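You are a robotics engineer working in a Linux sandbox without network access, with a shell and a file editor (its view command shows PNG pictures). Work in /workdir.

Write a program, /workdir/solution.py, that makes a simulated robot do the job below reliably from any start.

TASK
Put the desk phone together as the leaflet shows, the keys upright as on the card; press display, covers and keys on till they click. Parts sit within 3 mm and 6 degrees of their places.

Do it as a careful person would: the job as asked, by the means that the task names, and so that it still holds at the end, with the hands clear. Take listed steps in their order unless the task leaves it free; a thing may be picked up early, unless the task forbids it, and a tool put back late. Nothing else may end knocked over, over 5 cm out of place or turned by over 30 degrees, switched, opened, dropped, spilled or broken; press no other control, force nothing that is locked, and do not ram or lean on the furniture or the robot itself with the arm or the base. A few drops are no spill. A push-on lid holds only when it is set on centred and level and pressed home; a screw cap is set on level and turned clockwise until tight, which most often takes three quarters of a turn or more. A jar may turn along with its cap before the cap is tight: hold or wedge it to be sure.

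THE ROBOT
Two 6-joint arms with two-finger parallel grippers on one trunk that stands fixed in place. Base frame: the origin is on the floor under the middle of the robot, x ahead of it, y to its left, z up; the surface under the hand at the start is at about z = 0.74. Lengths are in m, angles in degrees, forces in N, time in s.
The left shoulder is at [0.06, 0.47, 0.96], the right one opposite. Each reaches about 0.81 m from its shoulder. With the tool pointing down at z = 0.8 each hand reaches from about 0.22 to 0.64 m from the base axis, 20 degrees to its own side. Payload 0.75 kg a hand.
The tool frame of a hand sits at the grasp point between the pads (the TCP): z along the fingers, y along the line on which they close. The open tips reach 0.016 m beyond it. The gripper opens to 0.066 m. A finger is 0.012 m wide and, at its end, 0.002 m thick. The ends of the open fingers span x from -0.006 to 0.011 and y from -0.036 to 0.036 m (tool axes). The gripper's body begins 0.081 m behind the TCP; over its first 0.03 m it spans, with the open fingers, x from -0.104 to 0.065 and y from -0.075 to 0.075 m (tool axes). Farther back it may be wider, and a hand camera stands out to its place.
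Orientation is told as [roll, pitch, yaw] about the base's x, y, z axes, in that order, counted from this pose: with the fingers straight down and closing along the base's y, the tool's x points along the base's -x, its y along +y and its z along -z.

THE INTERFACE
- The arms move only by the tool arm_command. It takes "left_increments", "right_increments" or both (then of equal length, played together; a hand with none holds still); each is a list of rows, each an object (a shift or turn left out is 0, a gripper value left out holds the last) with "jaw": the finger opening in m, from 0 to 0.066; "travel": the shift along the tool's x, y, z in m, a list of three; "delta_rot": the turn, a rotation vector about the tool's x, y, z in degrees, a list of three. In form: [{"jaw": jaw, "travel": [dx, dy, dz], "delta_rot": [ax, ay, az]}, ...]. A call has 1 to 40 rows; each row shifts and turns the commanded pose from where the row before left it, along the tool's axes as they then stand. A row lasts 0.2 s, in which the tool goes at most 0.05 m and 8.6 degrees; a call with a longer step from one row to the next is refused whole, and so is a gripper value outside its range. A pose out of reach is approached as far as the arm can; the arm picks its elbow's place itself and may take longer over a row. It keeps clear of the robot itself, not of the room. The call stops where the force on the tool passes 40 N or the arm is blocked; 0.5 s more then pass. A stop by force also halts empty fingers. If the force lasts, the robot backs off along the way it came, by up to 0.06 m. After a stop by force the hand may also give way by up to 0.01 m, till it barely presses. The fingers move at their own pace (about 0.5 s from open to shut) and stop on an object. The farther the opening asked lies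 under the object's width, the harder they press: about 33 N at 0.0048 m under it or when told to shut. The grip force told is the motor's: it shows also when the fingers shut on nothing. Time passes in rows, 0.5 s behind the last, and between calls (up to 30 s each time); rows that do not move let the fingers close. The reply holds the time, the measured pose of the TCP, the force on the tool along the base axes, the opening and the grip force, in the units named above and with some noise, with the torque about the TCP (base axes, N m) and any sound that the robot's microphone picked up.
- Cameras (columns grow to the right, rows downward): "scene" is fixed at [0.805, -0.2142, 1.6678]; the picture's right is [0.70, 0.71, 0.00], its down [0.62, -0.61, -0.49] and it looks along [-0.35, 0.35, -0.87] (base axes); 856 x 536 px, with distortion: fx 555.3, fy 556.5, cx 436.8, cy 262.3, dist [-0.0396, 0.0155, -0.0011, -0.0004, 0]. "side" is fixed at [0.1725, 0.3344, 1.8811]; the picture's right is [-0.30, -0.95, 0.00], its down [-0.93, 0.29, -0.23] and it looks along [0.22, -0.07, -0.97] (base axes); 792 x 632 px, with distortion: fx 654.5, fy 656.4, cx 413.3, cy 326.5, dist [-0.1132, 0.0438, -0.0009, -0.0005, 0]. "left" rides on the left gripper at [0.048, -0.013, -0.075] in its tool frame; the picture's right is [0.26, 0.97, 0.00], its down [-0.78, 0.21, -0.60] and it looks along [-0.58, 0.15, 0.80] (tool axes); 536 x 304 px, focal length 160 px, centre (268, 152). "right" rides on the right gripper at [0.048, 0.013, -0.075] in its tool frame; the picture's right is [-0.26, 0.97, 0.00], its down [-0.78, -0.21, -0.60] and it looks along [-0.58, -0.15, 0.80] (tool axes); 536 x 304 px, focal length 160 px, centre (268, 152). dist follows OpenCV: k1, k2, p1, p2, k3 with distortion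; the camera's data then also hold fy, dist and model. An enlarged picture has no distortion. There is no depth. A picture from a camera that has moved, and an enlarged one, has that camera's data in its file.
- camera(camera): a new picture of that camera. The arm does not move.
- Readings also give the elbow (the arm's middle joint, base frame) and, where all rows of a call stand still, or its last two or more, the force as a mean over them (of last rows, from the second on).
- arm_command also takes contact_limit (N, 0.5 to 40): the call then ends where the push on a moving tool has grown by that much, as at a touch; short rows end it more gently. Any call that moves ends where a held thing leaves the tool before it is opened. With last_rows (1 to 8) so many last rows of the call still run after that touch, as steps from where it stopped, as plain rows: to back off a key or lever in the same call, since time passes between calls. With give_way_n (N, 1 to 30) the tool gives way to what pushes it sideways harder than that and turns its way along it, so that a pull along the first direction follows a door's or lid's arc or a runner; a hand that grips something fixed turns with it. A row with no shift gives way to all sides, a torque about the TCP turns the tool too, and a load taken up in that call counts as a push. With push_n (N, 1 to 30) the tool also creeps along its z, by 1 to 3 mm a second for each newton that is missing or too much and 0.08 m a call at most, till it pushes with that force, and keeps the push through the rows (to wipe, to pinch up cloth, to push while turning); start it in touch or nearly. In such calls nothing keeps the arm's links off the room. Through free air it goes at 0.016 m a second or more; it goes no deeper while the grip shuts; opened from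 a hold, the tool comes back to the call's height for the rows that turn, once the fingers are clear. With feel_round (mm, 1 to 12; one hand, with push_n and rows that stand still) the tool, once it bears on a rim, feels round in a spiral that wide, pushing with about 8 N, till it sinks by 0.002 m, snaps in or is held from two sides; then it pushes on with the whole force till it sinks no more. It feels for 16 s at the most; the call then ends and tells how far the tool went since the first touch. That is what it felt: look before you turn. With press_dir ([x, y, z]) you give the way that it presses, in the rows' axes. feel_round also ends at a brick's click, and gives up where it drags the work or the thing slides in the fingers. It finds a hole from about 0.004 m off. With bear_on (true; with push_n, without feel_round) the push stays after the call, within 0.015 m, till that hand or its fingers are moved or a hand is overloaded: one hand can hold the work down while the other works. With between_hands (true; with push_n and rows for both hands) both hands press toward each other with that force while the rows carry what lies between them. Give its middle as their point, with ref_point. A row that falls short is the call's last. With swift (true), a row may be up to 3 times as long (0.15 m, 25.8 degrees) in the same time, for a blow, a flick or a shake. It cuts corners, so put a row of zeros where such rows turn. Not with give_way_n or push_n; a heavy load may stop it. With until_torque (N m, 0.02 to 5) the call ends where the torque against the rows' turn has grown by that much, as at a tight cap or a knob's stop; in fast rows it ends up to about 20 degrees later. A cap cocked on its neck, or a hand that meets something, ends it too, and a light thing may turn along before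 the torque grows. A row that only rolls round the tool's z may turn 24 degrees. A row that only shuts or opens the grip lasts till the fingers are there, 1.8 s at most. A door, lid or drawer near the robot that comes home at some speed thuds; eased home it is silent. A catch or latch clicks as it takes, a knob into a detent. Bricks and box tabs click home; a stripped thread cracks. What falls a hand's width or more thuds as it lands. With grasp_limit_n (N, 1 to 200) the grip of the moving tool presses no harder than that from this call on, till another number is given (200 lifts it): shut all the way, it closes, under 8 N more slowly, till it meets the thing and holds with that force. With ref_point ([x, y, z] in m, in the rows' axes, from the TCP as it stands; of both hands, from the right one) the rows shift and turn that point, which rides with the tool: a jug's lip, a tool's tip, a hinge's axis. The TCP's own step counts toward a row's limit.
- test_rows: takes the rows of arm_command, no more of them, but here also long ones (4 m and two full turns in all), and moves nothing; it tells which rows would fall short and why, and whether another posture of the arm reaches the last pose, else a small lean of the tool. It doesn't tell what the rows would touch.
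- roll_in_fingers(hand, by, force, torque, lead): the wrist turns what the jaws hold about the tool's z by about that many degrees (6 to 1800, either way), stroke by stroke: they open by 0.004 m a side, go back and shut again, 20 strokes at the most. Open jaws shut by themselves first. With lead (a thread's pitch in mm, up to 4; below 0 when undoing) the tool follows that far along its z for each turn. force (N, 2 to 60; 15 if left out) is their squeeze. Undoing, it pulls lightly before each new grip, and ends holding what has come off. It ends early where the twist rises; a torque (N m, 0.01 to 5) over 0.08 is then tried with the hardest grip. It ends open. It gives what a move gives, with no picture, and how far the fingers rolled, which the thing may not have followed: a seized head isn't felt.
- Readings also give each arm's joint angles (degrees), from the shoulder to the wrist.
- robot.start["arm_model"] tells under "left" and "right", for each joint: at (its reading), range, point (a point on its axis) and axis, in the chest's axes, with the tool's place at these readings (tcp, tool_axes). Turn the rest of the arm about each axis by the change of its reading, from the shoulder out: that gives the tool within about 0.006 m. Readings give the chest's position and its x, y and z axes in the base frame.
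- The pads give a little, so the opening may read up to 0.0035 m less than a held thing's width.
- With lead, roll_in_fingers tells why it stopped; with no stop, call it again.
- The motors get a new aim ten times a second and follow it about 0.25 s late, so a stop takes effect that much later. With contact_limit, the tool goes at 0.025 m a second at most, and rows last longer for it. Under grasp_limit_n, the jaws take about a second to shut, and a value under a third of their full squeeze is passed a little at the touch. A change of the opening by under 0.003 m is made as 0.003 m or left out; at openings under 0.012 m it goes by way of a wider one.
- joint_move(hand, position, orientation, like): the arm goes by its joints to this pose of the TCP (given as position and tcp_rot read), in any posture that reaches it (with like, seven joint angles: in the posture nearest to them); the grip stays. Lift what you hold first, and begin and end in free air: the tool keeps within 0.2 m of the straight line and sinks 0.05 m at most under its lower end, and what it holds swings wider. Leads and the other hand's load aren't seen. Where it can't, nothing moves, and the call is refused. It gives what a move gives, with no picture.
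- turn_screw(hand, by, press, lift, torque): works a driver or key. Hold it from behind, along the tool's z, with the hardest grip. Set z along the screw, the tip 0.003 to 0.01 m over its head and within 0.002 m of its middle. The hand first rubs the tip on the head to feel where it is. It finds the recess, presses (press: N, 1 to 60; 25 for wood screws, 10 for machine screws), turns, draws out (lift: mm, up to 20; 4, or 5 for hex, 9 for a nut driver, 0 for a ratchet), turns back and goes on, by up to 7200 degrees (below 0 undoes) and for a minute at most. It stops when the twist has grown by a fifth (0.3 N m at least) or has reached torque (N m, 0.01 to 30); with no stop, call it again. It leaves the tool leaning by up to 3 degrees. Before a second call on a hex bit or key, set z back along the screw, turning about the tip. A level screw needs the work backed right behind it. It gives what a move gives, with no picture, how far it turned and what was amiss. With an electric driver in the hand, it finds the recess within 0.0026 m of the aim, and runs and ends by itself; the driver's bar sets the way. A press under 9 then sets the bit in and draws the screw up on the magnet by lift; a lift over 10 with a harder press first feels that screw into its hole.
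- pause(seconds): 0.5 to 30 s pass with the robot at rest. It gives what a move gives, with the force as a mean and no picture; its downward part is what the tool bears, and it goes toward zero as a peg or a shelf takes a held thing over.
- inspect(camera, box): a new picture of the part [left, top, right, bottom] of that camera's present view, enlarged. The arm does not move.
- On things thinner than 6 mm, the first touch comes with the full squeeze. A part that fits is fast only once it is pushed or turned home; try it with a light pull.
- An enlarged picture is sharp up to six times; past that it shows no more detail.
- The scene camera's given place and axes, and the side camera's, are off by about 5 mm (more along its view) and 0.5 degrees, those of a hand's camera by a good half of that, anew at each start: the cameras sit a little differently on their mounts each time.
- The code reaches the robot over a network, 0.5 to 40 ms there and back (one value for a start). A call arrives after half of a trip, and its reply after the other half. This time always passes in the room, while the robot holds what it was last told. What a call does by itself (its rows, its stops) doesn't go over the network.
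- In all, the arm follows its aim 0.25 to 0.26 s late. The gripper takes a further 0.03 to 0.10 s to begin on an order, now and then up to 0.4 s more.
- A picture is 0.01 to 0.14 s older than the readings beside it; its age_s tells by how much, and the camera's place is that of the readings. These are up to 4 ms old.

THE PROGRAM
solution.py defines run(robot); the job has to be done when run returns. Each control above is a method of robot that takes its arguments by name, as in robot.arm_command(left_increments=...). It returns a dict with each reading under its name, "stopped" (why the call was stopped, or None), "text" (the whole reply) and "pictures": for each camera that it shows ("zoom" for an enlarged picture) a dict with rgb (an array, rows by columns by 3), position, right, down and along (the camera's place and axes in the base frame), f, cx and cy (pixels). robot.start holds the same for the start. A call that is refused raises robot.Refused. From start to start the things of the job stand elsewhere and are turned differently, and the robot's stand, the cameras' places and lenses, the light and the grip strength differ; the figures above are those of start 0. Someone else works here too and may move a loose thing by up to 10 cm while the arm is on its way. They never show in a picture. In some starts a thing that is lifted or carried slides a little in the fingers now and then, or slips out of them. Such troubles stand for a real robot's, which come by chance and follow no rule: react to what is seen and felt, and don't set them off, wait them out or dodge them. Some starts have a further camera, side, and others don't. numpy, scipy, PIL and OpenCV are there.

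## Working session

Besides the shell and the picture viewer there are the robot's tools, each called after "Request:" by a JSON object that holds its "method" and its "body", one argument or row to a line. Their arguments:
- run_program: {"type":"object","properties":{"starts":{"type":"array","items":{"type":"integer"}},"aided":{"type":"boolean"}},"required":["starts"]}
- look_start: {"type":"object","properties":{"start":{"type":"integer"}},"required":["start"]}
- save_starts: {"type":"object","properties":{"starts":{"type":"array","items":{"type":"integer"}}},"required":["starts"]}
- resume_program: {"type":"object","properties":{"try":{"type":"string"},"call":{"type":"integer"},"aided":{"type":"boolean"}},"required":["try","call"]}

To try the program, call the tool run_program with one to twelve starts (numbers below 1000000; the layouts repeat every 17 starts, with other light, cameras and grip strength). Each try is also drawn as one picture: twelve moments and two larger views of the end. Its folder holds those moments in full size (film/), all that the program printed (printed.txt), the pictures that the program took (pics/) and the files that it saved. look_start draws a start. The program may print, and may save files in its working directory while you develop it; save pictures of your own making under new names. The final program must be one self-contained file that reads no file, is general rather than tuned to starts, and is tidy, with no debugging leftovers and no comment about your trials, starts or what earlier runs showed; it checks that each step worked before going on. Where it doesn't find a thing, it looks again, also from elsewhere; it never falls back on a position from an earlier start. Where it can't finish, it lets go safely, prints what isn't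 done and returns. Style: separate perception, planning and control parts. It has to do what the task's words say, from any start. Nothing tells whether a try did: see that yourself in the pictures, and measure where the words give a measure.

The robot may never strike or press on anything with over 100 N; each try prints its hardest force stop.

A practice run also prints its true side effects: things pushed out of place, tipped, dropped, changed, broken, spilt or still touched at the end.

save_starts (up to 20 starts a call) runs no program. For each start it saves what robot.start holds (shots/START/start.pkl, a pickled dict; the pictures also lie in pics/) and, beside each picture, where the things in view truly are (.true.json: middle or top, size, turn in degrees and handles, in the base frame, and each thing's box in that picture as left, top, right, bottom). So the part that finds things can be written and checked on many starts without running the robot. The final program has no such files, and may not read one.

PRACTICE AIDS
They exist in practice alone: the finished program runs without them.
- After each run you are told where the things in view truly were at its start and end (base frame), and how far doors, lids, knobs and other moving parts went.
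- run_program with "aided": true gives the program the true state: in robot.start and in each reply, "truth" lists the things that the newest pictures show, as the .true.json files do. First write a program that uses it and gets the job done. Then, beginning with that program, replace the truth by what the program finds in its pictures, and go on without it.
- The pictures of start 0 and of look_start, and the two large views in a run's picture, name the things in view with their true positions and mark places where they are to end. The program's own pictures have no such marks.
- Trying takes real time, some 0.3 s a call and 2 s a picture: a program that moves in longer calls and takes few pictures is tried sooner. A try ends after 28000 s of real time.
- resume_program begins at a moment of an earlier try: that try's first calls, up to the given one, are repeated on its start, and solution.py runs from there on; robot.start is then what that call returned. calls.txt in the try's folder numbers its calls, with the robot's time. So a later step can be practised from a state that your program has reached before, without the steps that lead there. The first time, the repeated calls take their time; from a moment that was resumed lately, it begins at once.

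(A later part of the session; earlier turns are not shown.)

```bash
cd /workdir; cat src/d_fit.py src/e_hand.py
```

```text
# ======================================================================================
# Perception
# ======================================================================================

class View:
    """A picture without distortion, and its camera's pose in the frame that fits work in."""

    def __init__(self, picture, camera=None):
        self.rgb = picture["rgb"]
        self.f, self.centre = picture["f"], np.array([picture["cx"], picture["cy"]]) - 0.5
        self.size = np.array(self.rgb.shape[1::-1])
        self.camera = camera_pose(picture) if camera is None else camera
        self.covered = np.zeros(self.rgb.shape[:2], bool)
        self.maps, self._tones = None, {}

    @property
    def eye(self):
        return self.camera[:3, 3]

    def pixels(self, points):
        local = (points - self.eye) @ self.camera[:3, :3]
        return self.f * local[..., :2] / np.maximum(local[..., 2:], 1e-3) + self.centre

    def rays(self, pixels):
        flat = (np.asarray(pixels, float) - self.centre) / self.f
        return np.concatenate([flat, np.ones_like(flat[..., :1])], -1) @ self.camera[:3, :3].T

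    def on_level(self, pixels, z):
        rays = self.rays(pixels)
        return self.eye + rays * ((z - self.eye[2]) / np.minimum(rays[..., 2:], -1e-3))

    def shows(self, pixels, margin=2):
        inside = ((pixels >= margin) & (pixels <= self.size - 1 - margin)).all(-1)
        column, row = np.moveaxis(np.clip(pixels, 0, self.size - 1).round().astype(int), -1, 0)
        return inside & ~self.covered[row, column]

    def tones(self, blur):
        """The picture on a scale where a step means the same in light and in shade."""
        if blur not in self._tones:
            smooth = cv2.GaussianBlur(self.rgb.astype(np.float32), (0, 0), blur)
            self._tones[blur] = np.log(smooth + np.float32(40))
        return self._tones[blur]


def camera_pose(picture):
    axes = np.array([picture["right"], picture["down"], picture["along"]], float).T
    return pose(1000 * np.array(picture["position"]), Rotation.from_matrix(axes).as_matrix())


def sample(image, pixels):
    pixels = np.asarray(pixels, np.float32)
    return cv2.remap(image, pixels[..., 0], pixels[..., 1], cv2.INTER_LINEAR,
                     borderMode=cv2.BORDER_REPLICATE)


def visible_edges(view, bodies, screens=()):
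    """Edge samples of (shape, pose) bodies that neither they nor the screens hide."""
    found = []
    for number, (shape, frame) in enumerate(bodies):
        points, probes, weight = shape.edges_from(carry(inverse(frame), view.eye))
        points, probes = carry(frame, points), carry(frame, probes)
        keep = np.flatnonzero((weight > 0) & view.shows(view.pixels(points)))
        for other, place in (*bodies, *screens):
            back = inverse(place)
            keep = keep[~other.hides(carry(back, view.eye), carry(back, probes[keep]))]
        found.append((points[keep], shape.along[keep] @ frame[:3, :3].T, weight[keep],
                      np.c_[np.full(len(keep), number), keep]))
    return [np.concatenate(column) for column in zip(*found)]


def across_edges(view, points, along):
    """Pixels of edge samples, and unit steps along and across the edge in the picture."""
    pixels = view.pixels(points)
    tangent = unit(view.pixels(points + 0.2 * along) - pixels)
    return pixels, tangent, tangent[:, ::-1] * (1, -1)


def steps_across(view, pixels, tangent, normal, reach):
    """The four clearest colour steps across each sample: their offsets and strengths."""
    stride = 0.5 if reach <= 4 else 1.0
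    offsets = np.arange(-reach - 2 * stride, reach + 2.1 * stride, stride)
    line = pixels[:, None] + offsets[None, :, None] * normal[:, None]
    tones = view.tones(0.8 if reach <= 8 else 1.3)
    profile = sum(sample(tones, line + k * tangent[:, None]) for k in (-3, -1.5, 0, 1.5, 3)) / 5
    slope = norm(profile[:, 2:] - profile[:, :-2]) / (2 * stride)
    before, here, after = slope[:, :-2], slope[:, 1:-1], slope[:, 2:]
    peak = np.where((here > before) & (here >= after) & view.shows(line[:, 2:-2], 1), here, 0)
    best = np.argsort(-peak, 1)[:, :4]
    before, here, after, peak = (np.take_along_axis(v, best, 1) for v in (before, here, after, peak))
    fine = 0.5 * (before - after) / np.minimum(before - 2 * here + after, -1e-9)
    strength = peak**2 / (peak**2 + 0.05**2) * (0.25 + 0.75 * peak / (peak.max(1, keepdims=True) + 1e-9))
    return offsets[2:-2][best] + np.clip(fine, -0.5, 0.5) * stride, strength


def nearest_step(offsets, strength, moved, sigma):
    """Residual to the step that each sample most likely belongs to, and the trust in it."""
    miss = offsets - moved[:, None]
    like = strength * np.exp(-0.5 * (miss / sigma) ** 2)
    total = like.sum(1)
    return (like * miss).sum(1) / (total + 1e-9), total / (total + 0.15)


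def pixel_slopes(view, points, normal, pivot):
    """How far a sample moves across its edge for a shift, and for a turn about the pivot."""
    local = (points - view.eye) @ view.camera[:3, :3]
    slope = np.c_[normal, -(normal * local[:, :2]).sum(1) / local[:, 2]] * (view.f / local[:, 2:])
    slope = slope @ view.camera[:3, :3].T
    return np.c_[slope, np.cross(points - pivot, slope)]


@dataclass
class Fit:
    """The rigid motion that lays bodies onto their pictures, and how well it does."""
    motion: np.ndarray
    support: float = 0.0  # share of the visible edge samples that found their edge
    samples: float = 0.0
    information: np.ndarray = field(default_factory=lambda: np.zeros((6, 6)))


def spread(shift, turn_degrees, axes=np.eye(3)):
    """Covariance of a motion about its pivot, from standard deviations along given axes."""
    both = np.kron(np.eye(2), axes[:3, :3])
    sigma = np.r_[np.broadcast_to(shift, 3), np.broadcast_to(turn_degrees, 3) * DEG]
    return both @ np.diag(sigma**2) @ both.T


def motion_from(step, pivot):
    return shifted(turned_about(pivot, step[3:]), step[:3])


def step_from(motion, pivot):
    return np.r_[carry(motion, pivot) - pivot, rot_vector(motion)]


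def refine(views, bodies, pivot, prior, screens=(), start=np.eye(4), reaches=(9, 5, 3)):
    """Pulls the bodies' edges onto the pictures' nearest steps, ever more narrowly."""
    fit, stiffness = Fit(start), np.linalg.inv(prior)
    for reach in reaches:
        moved = [(shape, fit.motion @ frame) for shape, frame in bodies]
        centre, found = carry(fit.motion, pivot), []
        for view in views:
            points, along, weight, _ = visible_edges(view, moved, screens)
            if len(points):
                pixels, tangent, normal = across_edges(view, points, along)
                found.append((*steps_across(view, pixels, tangent, normal, reach),
                              pixel_slopes(view, points, normal, centre), weight))
        if not found:
            return Fit(fit.motion)
        offsets, strength, slopes, weight = (np.concatenate(column) for column in zip(*found))
        so_far, step = step_from(fit.motion, pivot), np.zeros(6)
        for sigma in np.geomspace(reach / 2, max(reach / 5, 0.8), 5):
            miss, trust = nearest_step(offsets, strength, slopes @ step, sigma)
            weighted = slopes.T * (trust * weight / (6 * sigma**2))
            information = weighted @ slopes
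            step += np.linalg.solve(information + stiffness, weighted @ miss - stiffness @ (so_far + step))
        fit = Fit(motion_from(step, centre) @ fit.motion, trust @ weight / weight.sum(),
                  weight.sum(), information)
    return fit


def edge_maps(view):
    """For eight directions, how clearly a step runs through each pixel; and wider spreads."""
    tones = view.tones(1.0)
    gx, gy = cv2.Sobel(tones, -1, 1, 0, scale=1 / 8), cv2.Sobel(tones, -1, 0, 1, scale=1 / 8)
    xx, xy, yy = (cv2.transform(v, np.ones((1, 3))) for v in (gx * gx, gx * gy, gy * gy))
    power = np.sqrt((xx - yy) ** 2 + 4 * xy**2)
    clear = power / (power + np.float32(0.035**2))
    blind = view.covered.copy()
    blind[[0, -1]], blind[:, [0, -1]] = True, True
    cosine, sine = (xx - yy) / (power + 1e-9), 2 * xy / (power + 1e-9)
    maps = {1: [], 2: [], 4: []}
    for angle in np.arange(8) * np.pi / 4:
        layer = clear * np.maximum(2 * (cosine * np.float32(np.cos(angle)) + sine * np.float32(np.sin(angle))) - 1, 0)
        layer[blind] = 0
        for level, stack in maps.items():
            if level > 1:
                layer = cv2.dilate(layer, np.ones((3, 3), np.uint8))[::2, ::2]
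            stack.append(cv2.GaussianBlur(layer, (0, 0), 1.0))
    for level, stack in maps.items():
        maps[level] = np.array(stack)
        maps[level][:, blind[::level, ::level]] = 0.2
    return maps


def search(view, bodies, pivot, prior, screens=(), keep=3):
    """The likeliest motions within a wide prior, by trying many and narrowing down."""
    points, along, weight, _ = visible_edges(view, bodies, screens)
    if len(points) < 12:
        return []
    chosen = np.searchsorted(np.cumsum(weight), (np.arange(120) + 0.5) / 120 * weight.sum())
    points, along = points[chosen], along[chosen]
    normal = across_edges(view, points, along)[2]
    slopes = pixel_slopes(view, points, normal, pivot)
    stiffness, random = np.linalg.inv(prior), np.random.default_rng(0)
    if view.maps is None:
        view.maps = edge_maps(view)
    ends = np.vstack([points, points + along]).T.astype(np.float32) - pivot[:, None].astype(np.float32)

    def scores(steps, level):
        turns = view.camera[:3, :3].T @ Rotation.from_rotvec(steps[:, 3:]).as_matrix()
        shifts = (pivot + steps[:, :3] - view.eye) @ view.camera[:3, :3]
        local = turns.astype(np.float32) @ ends + shifts[:, :, None].astype(np.float32)
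        scale = np.float32(view.f) / np.maximum(local[:, 2], 1)
        (u, u2), (v, v2) = (np.split(local[:, i] * scale + np.float32(view.centre[i]), 2, 1) for i in (0, 1))
        direction = (np.arctan2(u - u2, v2 - v) * (8 / np.pi) + 16.5).astype(int) % 8
        maps = view.maps[level]
        row = np.clip(v / level + 0.5, 0, maps.shape[1] - 1).astype(int)
        column = np.clip(u / level + 0.5, 0, maps.shape[2] - 1).astype(int)
        return maps[direction, row, column].mean(1) - 0.004 * ((steps @ stiffness) * steps).sum(1)

    def apart(steps, count, pixels):
        images, picked = steps @ slopes.T, []
        left = np.ones(len(steps), bool)
        while left.any() and len(picked) < count:
            picked.append(left.argmax())
            left &= ((images - images[picked[-1]]) ** 2).mean(1) > pixels**2
        return steps[picked]

    steps = random.multivariate_normal(np.zeros(6), 1.4 * prior, 2500)
    for level, jitter, parents in ((4, 7, 30), (4, 4, 24), (2, 3, 16), (2, 2, 10), (1, 1.2, 6)):
        steps = apart(steps[np.argsort(-scores(steps, level))[:300]], parents, jitter)
        near = np.linalg.inv(3 * stiffness + 4 * slopes.T @ slopes / len(slopes) / jitter**2)
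        children = np.repeat(steps, 50, 0) + random.multivariate_normal(np.zeros(6), near, 50 * len(steps))
        steps = np.vstack([steps, children])
    steps = apart(steps[np.argsort(-scores(steps, 1))], keep, 3)
    return [motion_from(step, pivot) for step in steps]


def locate(views, bodies, pivot, prior, screens=()):
    """Searches the first view widely, then refines the best guesses on all views."""
    starts = search(views[0], bodies, pivot, prior, screens)
    fits = [refine(views, bodies, pivot, prior, screens, start, (6, 3)) for start in starts]
    if not fits:
        return Fit(np.eye(4))
    best = max(fits, key=lambda fit: fit.support)
    return refine(views, bodies, pivot, prior, screens, best.motion, (4, 3))


class Fingers:
    """The two wedge-shaped fingers in the tool frame, at a given opening."""

    TIP = np.array([4.0, 0.0, 15.3])  # middle of the line between the fingertips
    # Points are (x, distance outward of the tip's inner edge, z).
    LINES = (((8.82, 1.57, 15.57), (14.61, 15.26, -14.43), 25),
             ((-0.74, -0.18, 14.8), (-18.78, 4.9, -35.2), 30),
             ((0.26, -0.18, 14.8), (7.82, 0.08, 15.57), 14),
             ((9.4, 0.38, 12.57), (16.53, 4.14, -24.43), 12))
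    # Convex pieces as rows of (x, z, inner face, outer face): blade, knuckle and root.
    PIECES = (((8.9, 15.6, 0, 1.5), (-0.8, 14.9, -0.2, 1.5), (19.5, -39, 5.5, 26.5),
               (-25.5, -53, 6.6, 28), (-23, -60, 7, 28), (20, -60, 7, 28)),
              tuple((20 + 8.7 * np.cos(a), -51 + 8.7 * np.sin(a), 6, 27.5) for a in np.arange(12) * np.pi / 6),
              ((20.5, -59, 7, 29), (-22, -59, 7, 29), (-22, -85, 7, 36), (17, -80, 7, 36)))

    def __init__(self, gap):
        def both(points):
            return [(np.array(points, float) + (0, gap / 2, 0)) * (1, side, 1) for side in (1, -1)]

        lines = [(a, b, count) for *ends, count in self.LINES for a, b in both(ends)]
        self.points = np.vstack([a + np.outer((np.arange(n) + 0.5) / n, b - a) for a, b, n in lines])
        self.along = np.vstack([np.tile(unit(b - a), (n, 1)) for a, b, n in lines])
        self.pieces = [hull for piece in self.PIECES
                       for hull in both([(x, y, z) for x, z, *faces in piece for y in faces])]

    def edges_from(self, eye):
        return self.points, self.points, np.ones(len(self.points))

    def hides(self, eye, points):
        return np.zeros(len(points), bool)

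    def cover(self, view, tool):
        mask = np.zeros(view.covered.shape, np.uint8)
        for hull in self.pieces:
            pixels = np.clip(view.pixels(carry(tool, hull)), -20000, 20000)
            cv2.fillConvexPoly(mask, cv2.convexHull(pixels.round().astype(np.int32)), 1)
        width = 3 + 2 * round(view.f / 350)
        view.covered = cv2.dilate(mask, np.ones((width, width), np.uint8)) > 0


class Hand:
    """Where an arm's tool and camera truly are for given motor readings."""

    ERROR_SPREAD = np.r_[np.array([1, 0.5, 0.7, 2.5, 1.5, 4]) * DEG, 1.5, 1.5, 1.2]

    def __init__(self, side):
        sign = 1 if side == "left" else -1
        self.kinematics = Kinematics((60, 470 * sign, 960))
        along = unit(np.array([-0.5767, 0.1528 * sign, 0.8025]))
        right = unit(np.cross(along, UP))
        self.told_mount = pose((48.1, -12.9 * sign, -75), np.c_[right, np.cross(along, right), along])
        self.mount = self.told_mount
        self.errors = np.zeros(9)  # joint offsets, then a shift of the shoulder

    def tool(self, q, errors=None):
        errors = self.errors if errors is None else errors
        return shifted(self.kinematics.tool(q + errors[:6]), errors[6:])

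    def joints(self, tool):
        return self.kinematics.joints(shifted(tool, -self.errors[6:])) - self.errors[:6]

    def told_tool(self, picture):
        return camera_pose(picture) @ inverse(self.told_mount)

    def view(self, picture, gap):
        q = self.kinematics.joints(self.told_tool(picture))
        view = View(picture, self.tool(q) @ self.mount)
        view.joints, view.tool = q, self.tool(q)
        Fingers(gap).cover(view, view.tool)
        return view

    def find_mount(self, pictures, gap):
        """Learns how the camera sits from where the fingers show in its pictures."""
        views = [View(picture, self.told_mount) for picture in pictures]
        fit = locate(views, [(Fingers(gap), np.eye(4))], self.told_mount[:3, 3], spread(3, 0.25))
        if fit.support > 0.5:
            self.mount = inverse(fit.motion) @ self.told_mount
        return fit.support > 0.5


@dataclass
class Sighting:
    """A landmark's pose in a hand's camera, and a matrix that whitens errors against it."""
    hand: Hand
    joints: np.ndarray
    seen: np.ndarray
    whiten: np.ndarray

    @classmethod
    def of(cls, hand, view, found, information):
        """The information is that of a motion about the landmark's origin, in base axes."""
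        axes = np.kron(np.eye(2), found[:3, :3])
        lever = np.eye(6)
        lever[:3, 3:] = -np.cross(np.eye(3), found[:3, 3] - view.eye)
        noise = np.linalg.inv(information + 1e-9 * np.eye(6)) + lever @ spread(0.3, 0.12) @ lever.T
        whiten = np.linalg.inv(np.linalg.cholesky(axes.T @ noise @ axes))
        return cls(hand, view.joints, inverse(view.camera) @ found, whiten)

    def miss(self, errors, landmark):
        off = inverse(self.hand.tool(self.joints, errors) @ self.hand.mount @ self.seen) @ landmark
        return self.whiten @ np.r_[off[:3, 3], cv2.Rodrigues(off[:3, :3])[0][:, 0]]


def calibrate(sightings, landmark):
    """Sets the hands' errors so that all sightings agree on one landmark that lies level."""
    hands = list({id(s.hand): s.hand for s in sightings}.values())

    def placed(x):
        return flat_pose(x[0], x[1], landmark[2, 3], x[2])

    def misses(x):
        errors = x[3:].reshape(-1, 9) * Hand.ERROR_SPREAD
        each = [s.miss(errors[hands.index(s.hand)], placed(x)) for s in sightings]
        return np.concatenate([x[3:]] + [miss / (1 + miss @ miss / 12) ** 0.25 for miss in each])

    start = np.r_[landmark[:2, 3], yaw_of(landmark), np.ravel([h.errors / Hand.ERROR_SPREAD for h in hands])]
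    x = least_squares(misses, start, x_scale="jac", max_nfev=25).x
    for hand, errors in zip(hands, x[3:].reshape(-1, 9)):
        hand.errors = errors * Hand.ERROR_SPREAD
    return placed(x)
```

```bash
cd /workdir; cat src/g_control.py dev/lib.py
```

```text
# ======================================================================================
# Control
# ======================================================================================

class Link:
    """The robot's calls, and the newest readings that they gave."""

    def __init__(self, robot):
        self.robot, self.readings = robot, robot.start

    def call(self, name, **arguments):
        reply = getattr(self.robot, name)(**arguments)
        if "left_position" in reply:
            self.readings = reply
        return reply


class Arm:
    """Moves one arm in true coordinates, making up for its joints' friction."""

    OPEN = 66.0
    STILL = {"travel": [0, 0, 0]}
    LEAST_MOVE = np.array([0.04, 0.07, 0.1, 0.15, 0.12, 0.2]) * DEG

    def __init__(self, link, side):
        self.link, self.side, self.hand = link, side, Hand(side)
        self.lens = link.robot.start["pictures"][side]
        self.reading_bias = self.told_tool()[:3, 3] - self.hand.told_tool(self.lens)[:3, 3]
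        self.aim = self.joints()  # what the motors were last told
        self.learnt_lag = np.zeros((2, 6))

    def reading(self, name):
        return self.link.readings[f"{self.side}_{name}"]

    def told_tool(self):
        turn = Rotation.from_euler("xyz", self.reading("tcp_rot"), degrees=True).as_matrix()
        return pose(1000 * np.array(self.reading("position")), turn @ FINGERS_DOWN)

    def joints(self):
        return self.hand.kinematics.joints(shifted(self.told_tool(), -self.reading_bias))

    def tool(self):
        return self.hand.tool(self.joints())

    def gap(self):
        return 1000 * self.reading("finger_gap")

    def force(self):
        return np.array(self.link.readings.get(f"{self.side}_mean force", self.reading("contact_force")))

    # ---- pictures ----

    def picture(self, points=None, margin=0.0):
        """The whole view, or the part of it that holds the points and a margin round them."""
        if points is None:
            return self.link.call("camera", camera=self.side)["pictures"][self.side]
        whole = View(self.lens, self.tool() @ self.hand.mount)
        pixels = whole.pixels(points)
        border = margin * whole.f / norm(points - whole.eye).min()
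        low, high = np.maximum(pixels.min(0) - border, 0), np.minimum(pixels.max(0) + border, whole.size)
        half = whole.size / 2 * np.clip(((high - low) / whole.size).max(), 1 / 6, 1)
        middle = np.clip((low + high) / 2, half, whole.size - half)
        frame = np.r_[middle - half, middle + half].round().astype(int)
        return self.link.call("inspect", camera=self.side, box=frame.tolist())["pictures"]["zoom"]

    def look(self, points=None, margin=0.0):
        picture = self.picture(points, margin)
        offset = self.told_tool()[:3, 3] - self.hand.told_tool(picture)[:3, 3]
        self.reading_bias = self.reading_bias + 0.1 * np.clip(offset - self.reading_bias, -0.5, 0.5)
        return self.hand.view(picture, self.gap())

    # ---- motion ----

    def lag(self, q):
        """How far each joint trails its aim while its angle falls (row 0) or rises (row 1)."""
        load = (self.hand.kinematics.UPPER * np.sin(q[1]) + self.hand.kinematics.FORE * np.sin(q[1] + q[2]) - 450) / 100
        usual = np.array([[-0.2, -2.3 - 0.25 * load, -0.95 - 0.3 * load, -0.1, -0.15, -0.3],
                          [0.1, -0.1 - 0.2 * load, -0.05 - 0.05 * load, 0.15, 0.3, 0.25]])
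        return usual * DEG + self.learnt_lag

    def play(self, aims, jaw=None, rest=0):
        """Sends joint aims as rows. Returns False if a stop cut them short."""
        rows, kinematics = [], self.hand.kinematics
        for aim in aims:
            before, after = kinematics.tool(self.aim), kinematics.tool(aim)
            distance, angle = gap_between(before, after)
            count = int(max(distance / 49, angle / (8.5 * DEG))) + 1
            shift, turn = (after - before)[:3, 3] / count, rot_vector(inverse(before) @ after) / count
            for i in range(count):
                axes = before[:3, :3] @ rot(i * turn)
                rows.append({"travel": (shift @ axes / 1000).tolist(), "delta_rot": (turn / DEG).tolist()})
            self.aim = aim
        rows += [self.STILL] * max(rest, 0 if rows else 1)
        if jaw is not None:
            rows[0] = {**rows[0], "jaw": float(np.clip(jaw, 0, self.OPEN)) / 1000}
        for first in range(0, len(rows), 40):
            reply = self.link.call("arm_command", **{f"{self.side}_increments": rows[first:first + 40]})
            if reply["stopped"] or "out of reach" in reply["text"]:
                self.aim = self.joints()
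                return False
        return True

    def jump(self, tool):
        """A move through free air that also sets the motors' aim to a known value."""
        aim = self.hand.joints(tool)
        told = self.hand.kinematics.tool(aim)
        angles = Rotation.from_matrix(told[:3, :3] @ FINGERS_DOWN).as_euler("xyz", degrees=True)
        self.link.call("joint_move", hand=self.side, position=(told[:3, 3] / 1000).tolist(), orientation=angles.tolist())
        self.aim = aim

    def follow(self, path, jaw=None, rest=0, extra=np.zeros(6)):
        """Leads the joints along a path; one that has next to no way to go is left alone."""
        stands, aim, aims = self.joints(), self.aim, []
        rising, run = np.zeros(6, int), np.zeros(6)
        for q in path:
            moves = np.abs(q - stands) > self.LEAST_MOVE
            now = np.where(moves, q > stands, rising)
            run = np.where(now == rising, run, 0) + moves * np.abs(q - stands)
            rising, stands = now, np.where(moves, q, stands)
            aim = np.where(moves, q + self.lag(q)[rising, np.arange(6)] + extra, aim)
            aims.append(aim)
        if not self.play(aims, jaw, rest):
            return False
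        miss = np.clip(stands - self.joints(), -0.5 * DEG, 0.5 * DEG)
        self.learnt_lag[rising, np.arange(6)] += 0.3 * miss * (run > 0.6 * DEG) * (self.force()[2] < 4)
        self.learnt_lag = np.clip(self.learnt_lag, -DEG, DEG)
        return True

    def line(self, start, end, stride):
        """Joint angles along a straight way of the tool."""
        distance, angle = gap_between(start, end)
        turn = rot_vector(inverse(start) @ end)
        shares = eased(max(distance / stride, angle / (7 * DEG)))
        return [self.hand.joints(pose(start[:3, 3] + s * (end - start)[:3, 3], start[:3, :3] @ rot(s * turn)))
                for s in shares]

    def swing(self, start, end):
        """Joint angles along a way on which all joints turn evenly."""
        a, b = self.hand.joints(start), self.hand.joints(end)
        tools = [self.hand.tool(a + s * (b - a)) for s in np.linspace(0, 1, 7)]
        distance, angle = 6 * np.max([gap_between(p, q) for p, q in zip(tools, tools[1:])], 0)
        return [a + s * (b - a) for s in eased(max(distance / 42, angle / (7.5 * DEG)))]

    def move(self, *poses, stride=35, jaw=None, rest=0):
        """Goes through the poses: straight where the tool keeps its bearing, else by the joints."""
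        path, here = [], self.tool()
        for there in poses:
            straight = gap_between(here, there)[1] < 15 * DEG
            path += self.line(here, there, stride) if straight else self.swing(here, there)
            here = there
        return self.follow(path, jaw, rest)

    def settle(self, target, tolerance=0.7, tries=4):
        """Small corrections till the fingertips are at the target. Returns the miss."""
        tip, goal, extra = Fingers.TIP, self.hand.joints(target), np.zeros(6)
        for attempt in range(tries + 1):
            miss = carry(self.tool(), tip) - carry(target, tip)
            if attempt == tries or (norm(miss * (1, 1, 0.6)) < tolerance and gap_between(self.tool(), target)[1] < DEG):
                return miss
            before = self.joints()
            if not self.follow([goal], extra=extra):
                return miss
            stuck = np.abs(self.joints() - before) < 0.4 * np.abs(goal - before)
            extra = np.where(stuck, extra + np.clip(goal - self.joints(), -0.3 * DEG, 0.3 * DEG), 0)

    def grip(self, jaw):
        self.play([], jaw)
        return self.gap()


def eased(rows):
    """Shares of a way for that many rows at full pace, with a gentle start and end."""
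    count = int(np.ceil(rows)) + 1
    pace = np.minimum(np.minimum(np.arange(count) + 0.6, (count - np.arange(count)) * 0.6 - 0.2), 1)
    return np.cumsum(pace) / pace.sum()
import os; os.environ["OMP_NUM_THREADS"]="1"; os.environ["OPENBLAS_NUM_THREADS"]="1"
import sys,pickle,glob,time
for _f in sorted(glob.glob('/workdir/src/*.py')): exec(compile(open(_f).read(),_f,'exec'))
cv2.setNumThreads(1)
np.set_printoptions(precision=2,suppress=True,linewidth=220)
_s=open('/workdir/dev/geofit.py').read(); exec(_s[_s.index('def draw'):_s.index('def bundle')])
def truthT(t): return flat_pose(t['centre'][0]*1000,t['centre'][1]*1000,740,t['yaw']*DEG)
def truthC(t,shape): return flat_pose(*(np.array(t['centre'])*1000-[0,0,shape.middle[2]]),t['yaw']*DEG)
SH={'phone tub':TUB,'circuit board':BOARD,'keypad cover':KEYPAD_COVER,'cradle cover':CRADLE_COVER,'phone display':DISPLAY,'hook plunger':PLUNGER,'phone speaker':SPEAKER,'spare handset':HANDSET}
def down(x,y,z,yaw=0): return pose((x,y,z),rot_z(yaw*DEG)@FINGERS_DOWN)
class Rec:
    def __init__(s,robot): s.r=robot; s.start=robot.start; s.Refused=robot.Refused; s.log=[]; s.truth={t['name']:t for t in robot.start.get('truth',[])}
    def __getattr__(s,n):
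        def f(**k):
            out=getattr(s.r,n)(**k)
            s.log.append((n,k,{a:b for a,b in out.items() if a not in('pictures','truth')}))
            s.truth.update({t['name']:t for t in out.get('truth',[])})
            for l in out['text'].split('\n'):
                if any(w in l.lower() for w in('sound','heard','click','thud','stopped','out of reach')): print('   [%d]'%len(s.log),l[:130])
            return out
        return f
    def save(s): pickle.dump(s.log,open('log.pkl','wb'))
def aimed(eye,target,up,hand):
    """tool pose whose camera is at eye and sees target in the clear part"""
    z=unit(np.array(target)-eye); x=unit(np.array(up)-z*(z@up)); R=np.c_[x,np.cross(z,x),z]@rot_y(14*DEG)
    return pose(eye-R@hand.mount[:3,3],R)
def quick_cal(L,R,board):
    S=[]
    
    for arm in (L,R):
        pics=[arm.picture(),arm.picture(carry(arm.tool(),Fingers(66).points[np.abs(Fingers(66).points[:,2]-5)<12]),6)]
        ok=arm.hand.find_mount(pics,arm.gap())
    b=board[:3,3]
    for arm,eyes in((L,[(b+(-40,0,230),(-1,0,0)),(b+(0,30,160),(-.3,1,0)),(b+(0,-30,160),(-.3,-1,0)),((460,330,1020),(-1,0,0)),((300,280,960),(-.5,0,1)),((400,650,1020),(-1,.5,0))]),
                    (R,[((330,-60,1080),(0,0,1)),((420,30,1020),(0,0,1)),((520,-150,1060),(0,0,1)),((300,-250,1100),(.5,0,1)),((330,60,950),(-.5,0,1))])):
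        for i,(eye,up) in enumerate(eyes):
            P=aimed(np.array(eye,float),b,np.array(up,float),arm.hand)
            if arm.hand.kinematics.room(arm.hand.joints(P))<5*DEG: print('skip',i); continue
            arm.move(P,rest=1)
            v=arm.look(carry(board,BOARD.corners),60 if i==0 else 25)
            piv=v.tool[:3,3]; fit=locate([v],[(BOARD,board)],piv,spread(7,3.5) if i==0 else spread(5,1.5))
            found=fit.motion@board; fit=refine([v],[(BOARD,found)],found[:3,3],spread(10,3),reaches=(4,3,3)); found=fit.motion@found
            if fit.support>.55:
                S.append(Sighting.of(arm.hand,v,found,fit.information)); board=calibrate(S,board)
            else: print('poor',arm.side,i,fit.support)
        print(arm.side,arm.hand.errors[:6]/DEG,arm.hand.errors[6:],'miss',np.array([norm(s.miss(s.hand.errors,board)) for s in S if s.hand is arm.hand]))
        arm.move(down(250,650 if arm is L else -400,1000))
    return board

def begin(robot):
    rb=Rec(robot); link=Link(rb); L=Arm(link,'left'); R=Arm(link,'right')
    R.jump(down(250,-400,1000)); L.jump(down(250,650,1000))
    for c in('scene','side'):
        try: link.call('camera',camera=c)
        except robot.Refused: pass
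    B=truthT(rb.truth['circuit board']); B2=quick_cal(L,R,B); print('board',B2[:3,3]-B[:3,3],(yaw_of(B2)-yaw_of(B))/DEG)
    return rb,link,L,R
def grasp_pose(place,yaw,lean=0):
    Rg=rot_z(yaw*DEG)@FINGERS_DOWN@rot_y(lean*DEG); return pose(np.array(place)-Rg@Fingers.TIP,Rg)
def room(arm,T): return arm.hand.kinematics.room(arm.hand.joints(T))/DEG
def roll(arm,T): return abs(arm.hand.joints(T)[5])/DEG
def see(arm,shape,T,prior,margin=10,bodies=None,screens=(),points=None):
    v=arm.look(carry(T,shape.corners) if points is None else points,margin); f=locate([v],bodies or [(shape,T)],carry(T,shape.middle),prior,screens); return f.motion@T,f,v
def pick(arm,shape,T,G,width,squeeze=6,clear=8):
    P=T@G; arm.move(shifted(arm.tool(),(0,0,max(0,860-arm.tool()[2,3]))),pose((*P[:2,3],860),P[:3,:3]),shifted(P,(0,0,45)),jaw=66)
    T,f,v=see(arm,shape,T,spread((5,5,1.5),(.4,.4,3)),15); P=T@G
    arm.move(shifted(P,(0,0,22)),jaw=min(66,width+2*clear)); m=arm.settle(shifted(P,(0,0,22)),1.2,2); arm.move(P,stride=12); m1=arm.tool()[:3,3]-P[:3,3]; m2=arm.settle(P,1,2)
    held=inverse(arm.tool())@T
    g=arm.grip(max(width-squeeze,0)); print('pick fit %.2f'%f.support,'hover',m,'down',m1,m2,'gap',g,'force',arm.reading('finger_force'))
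    return held,T
```

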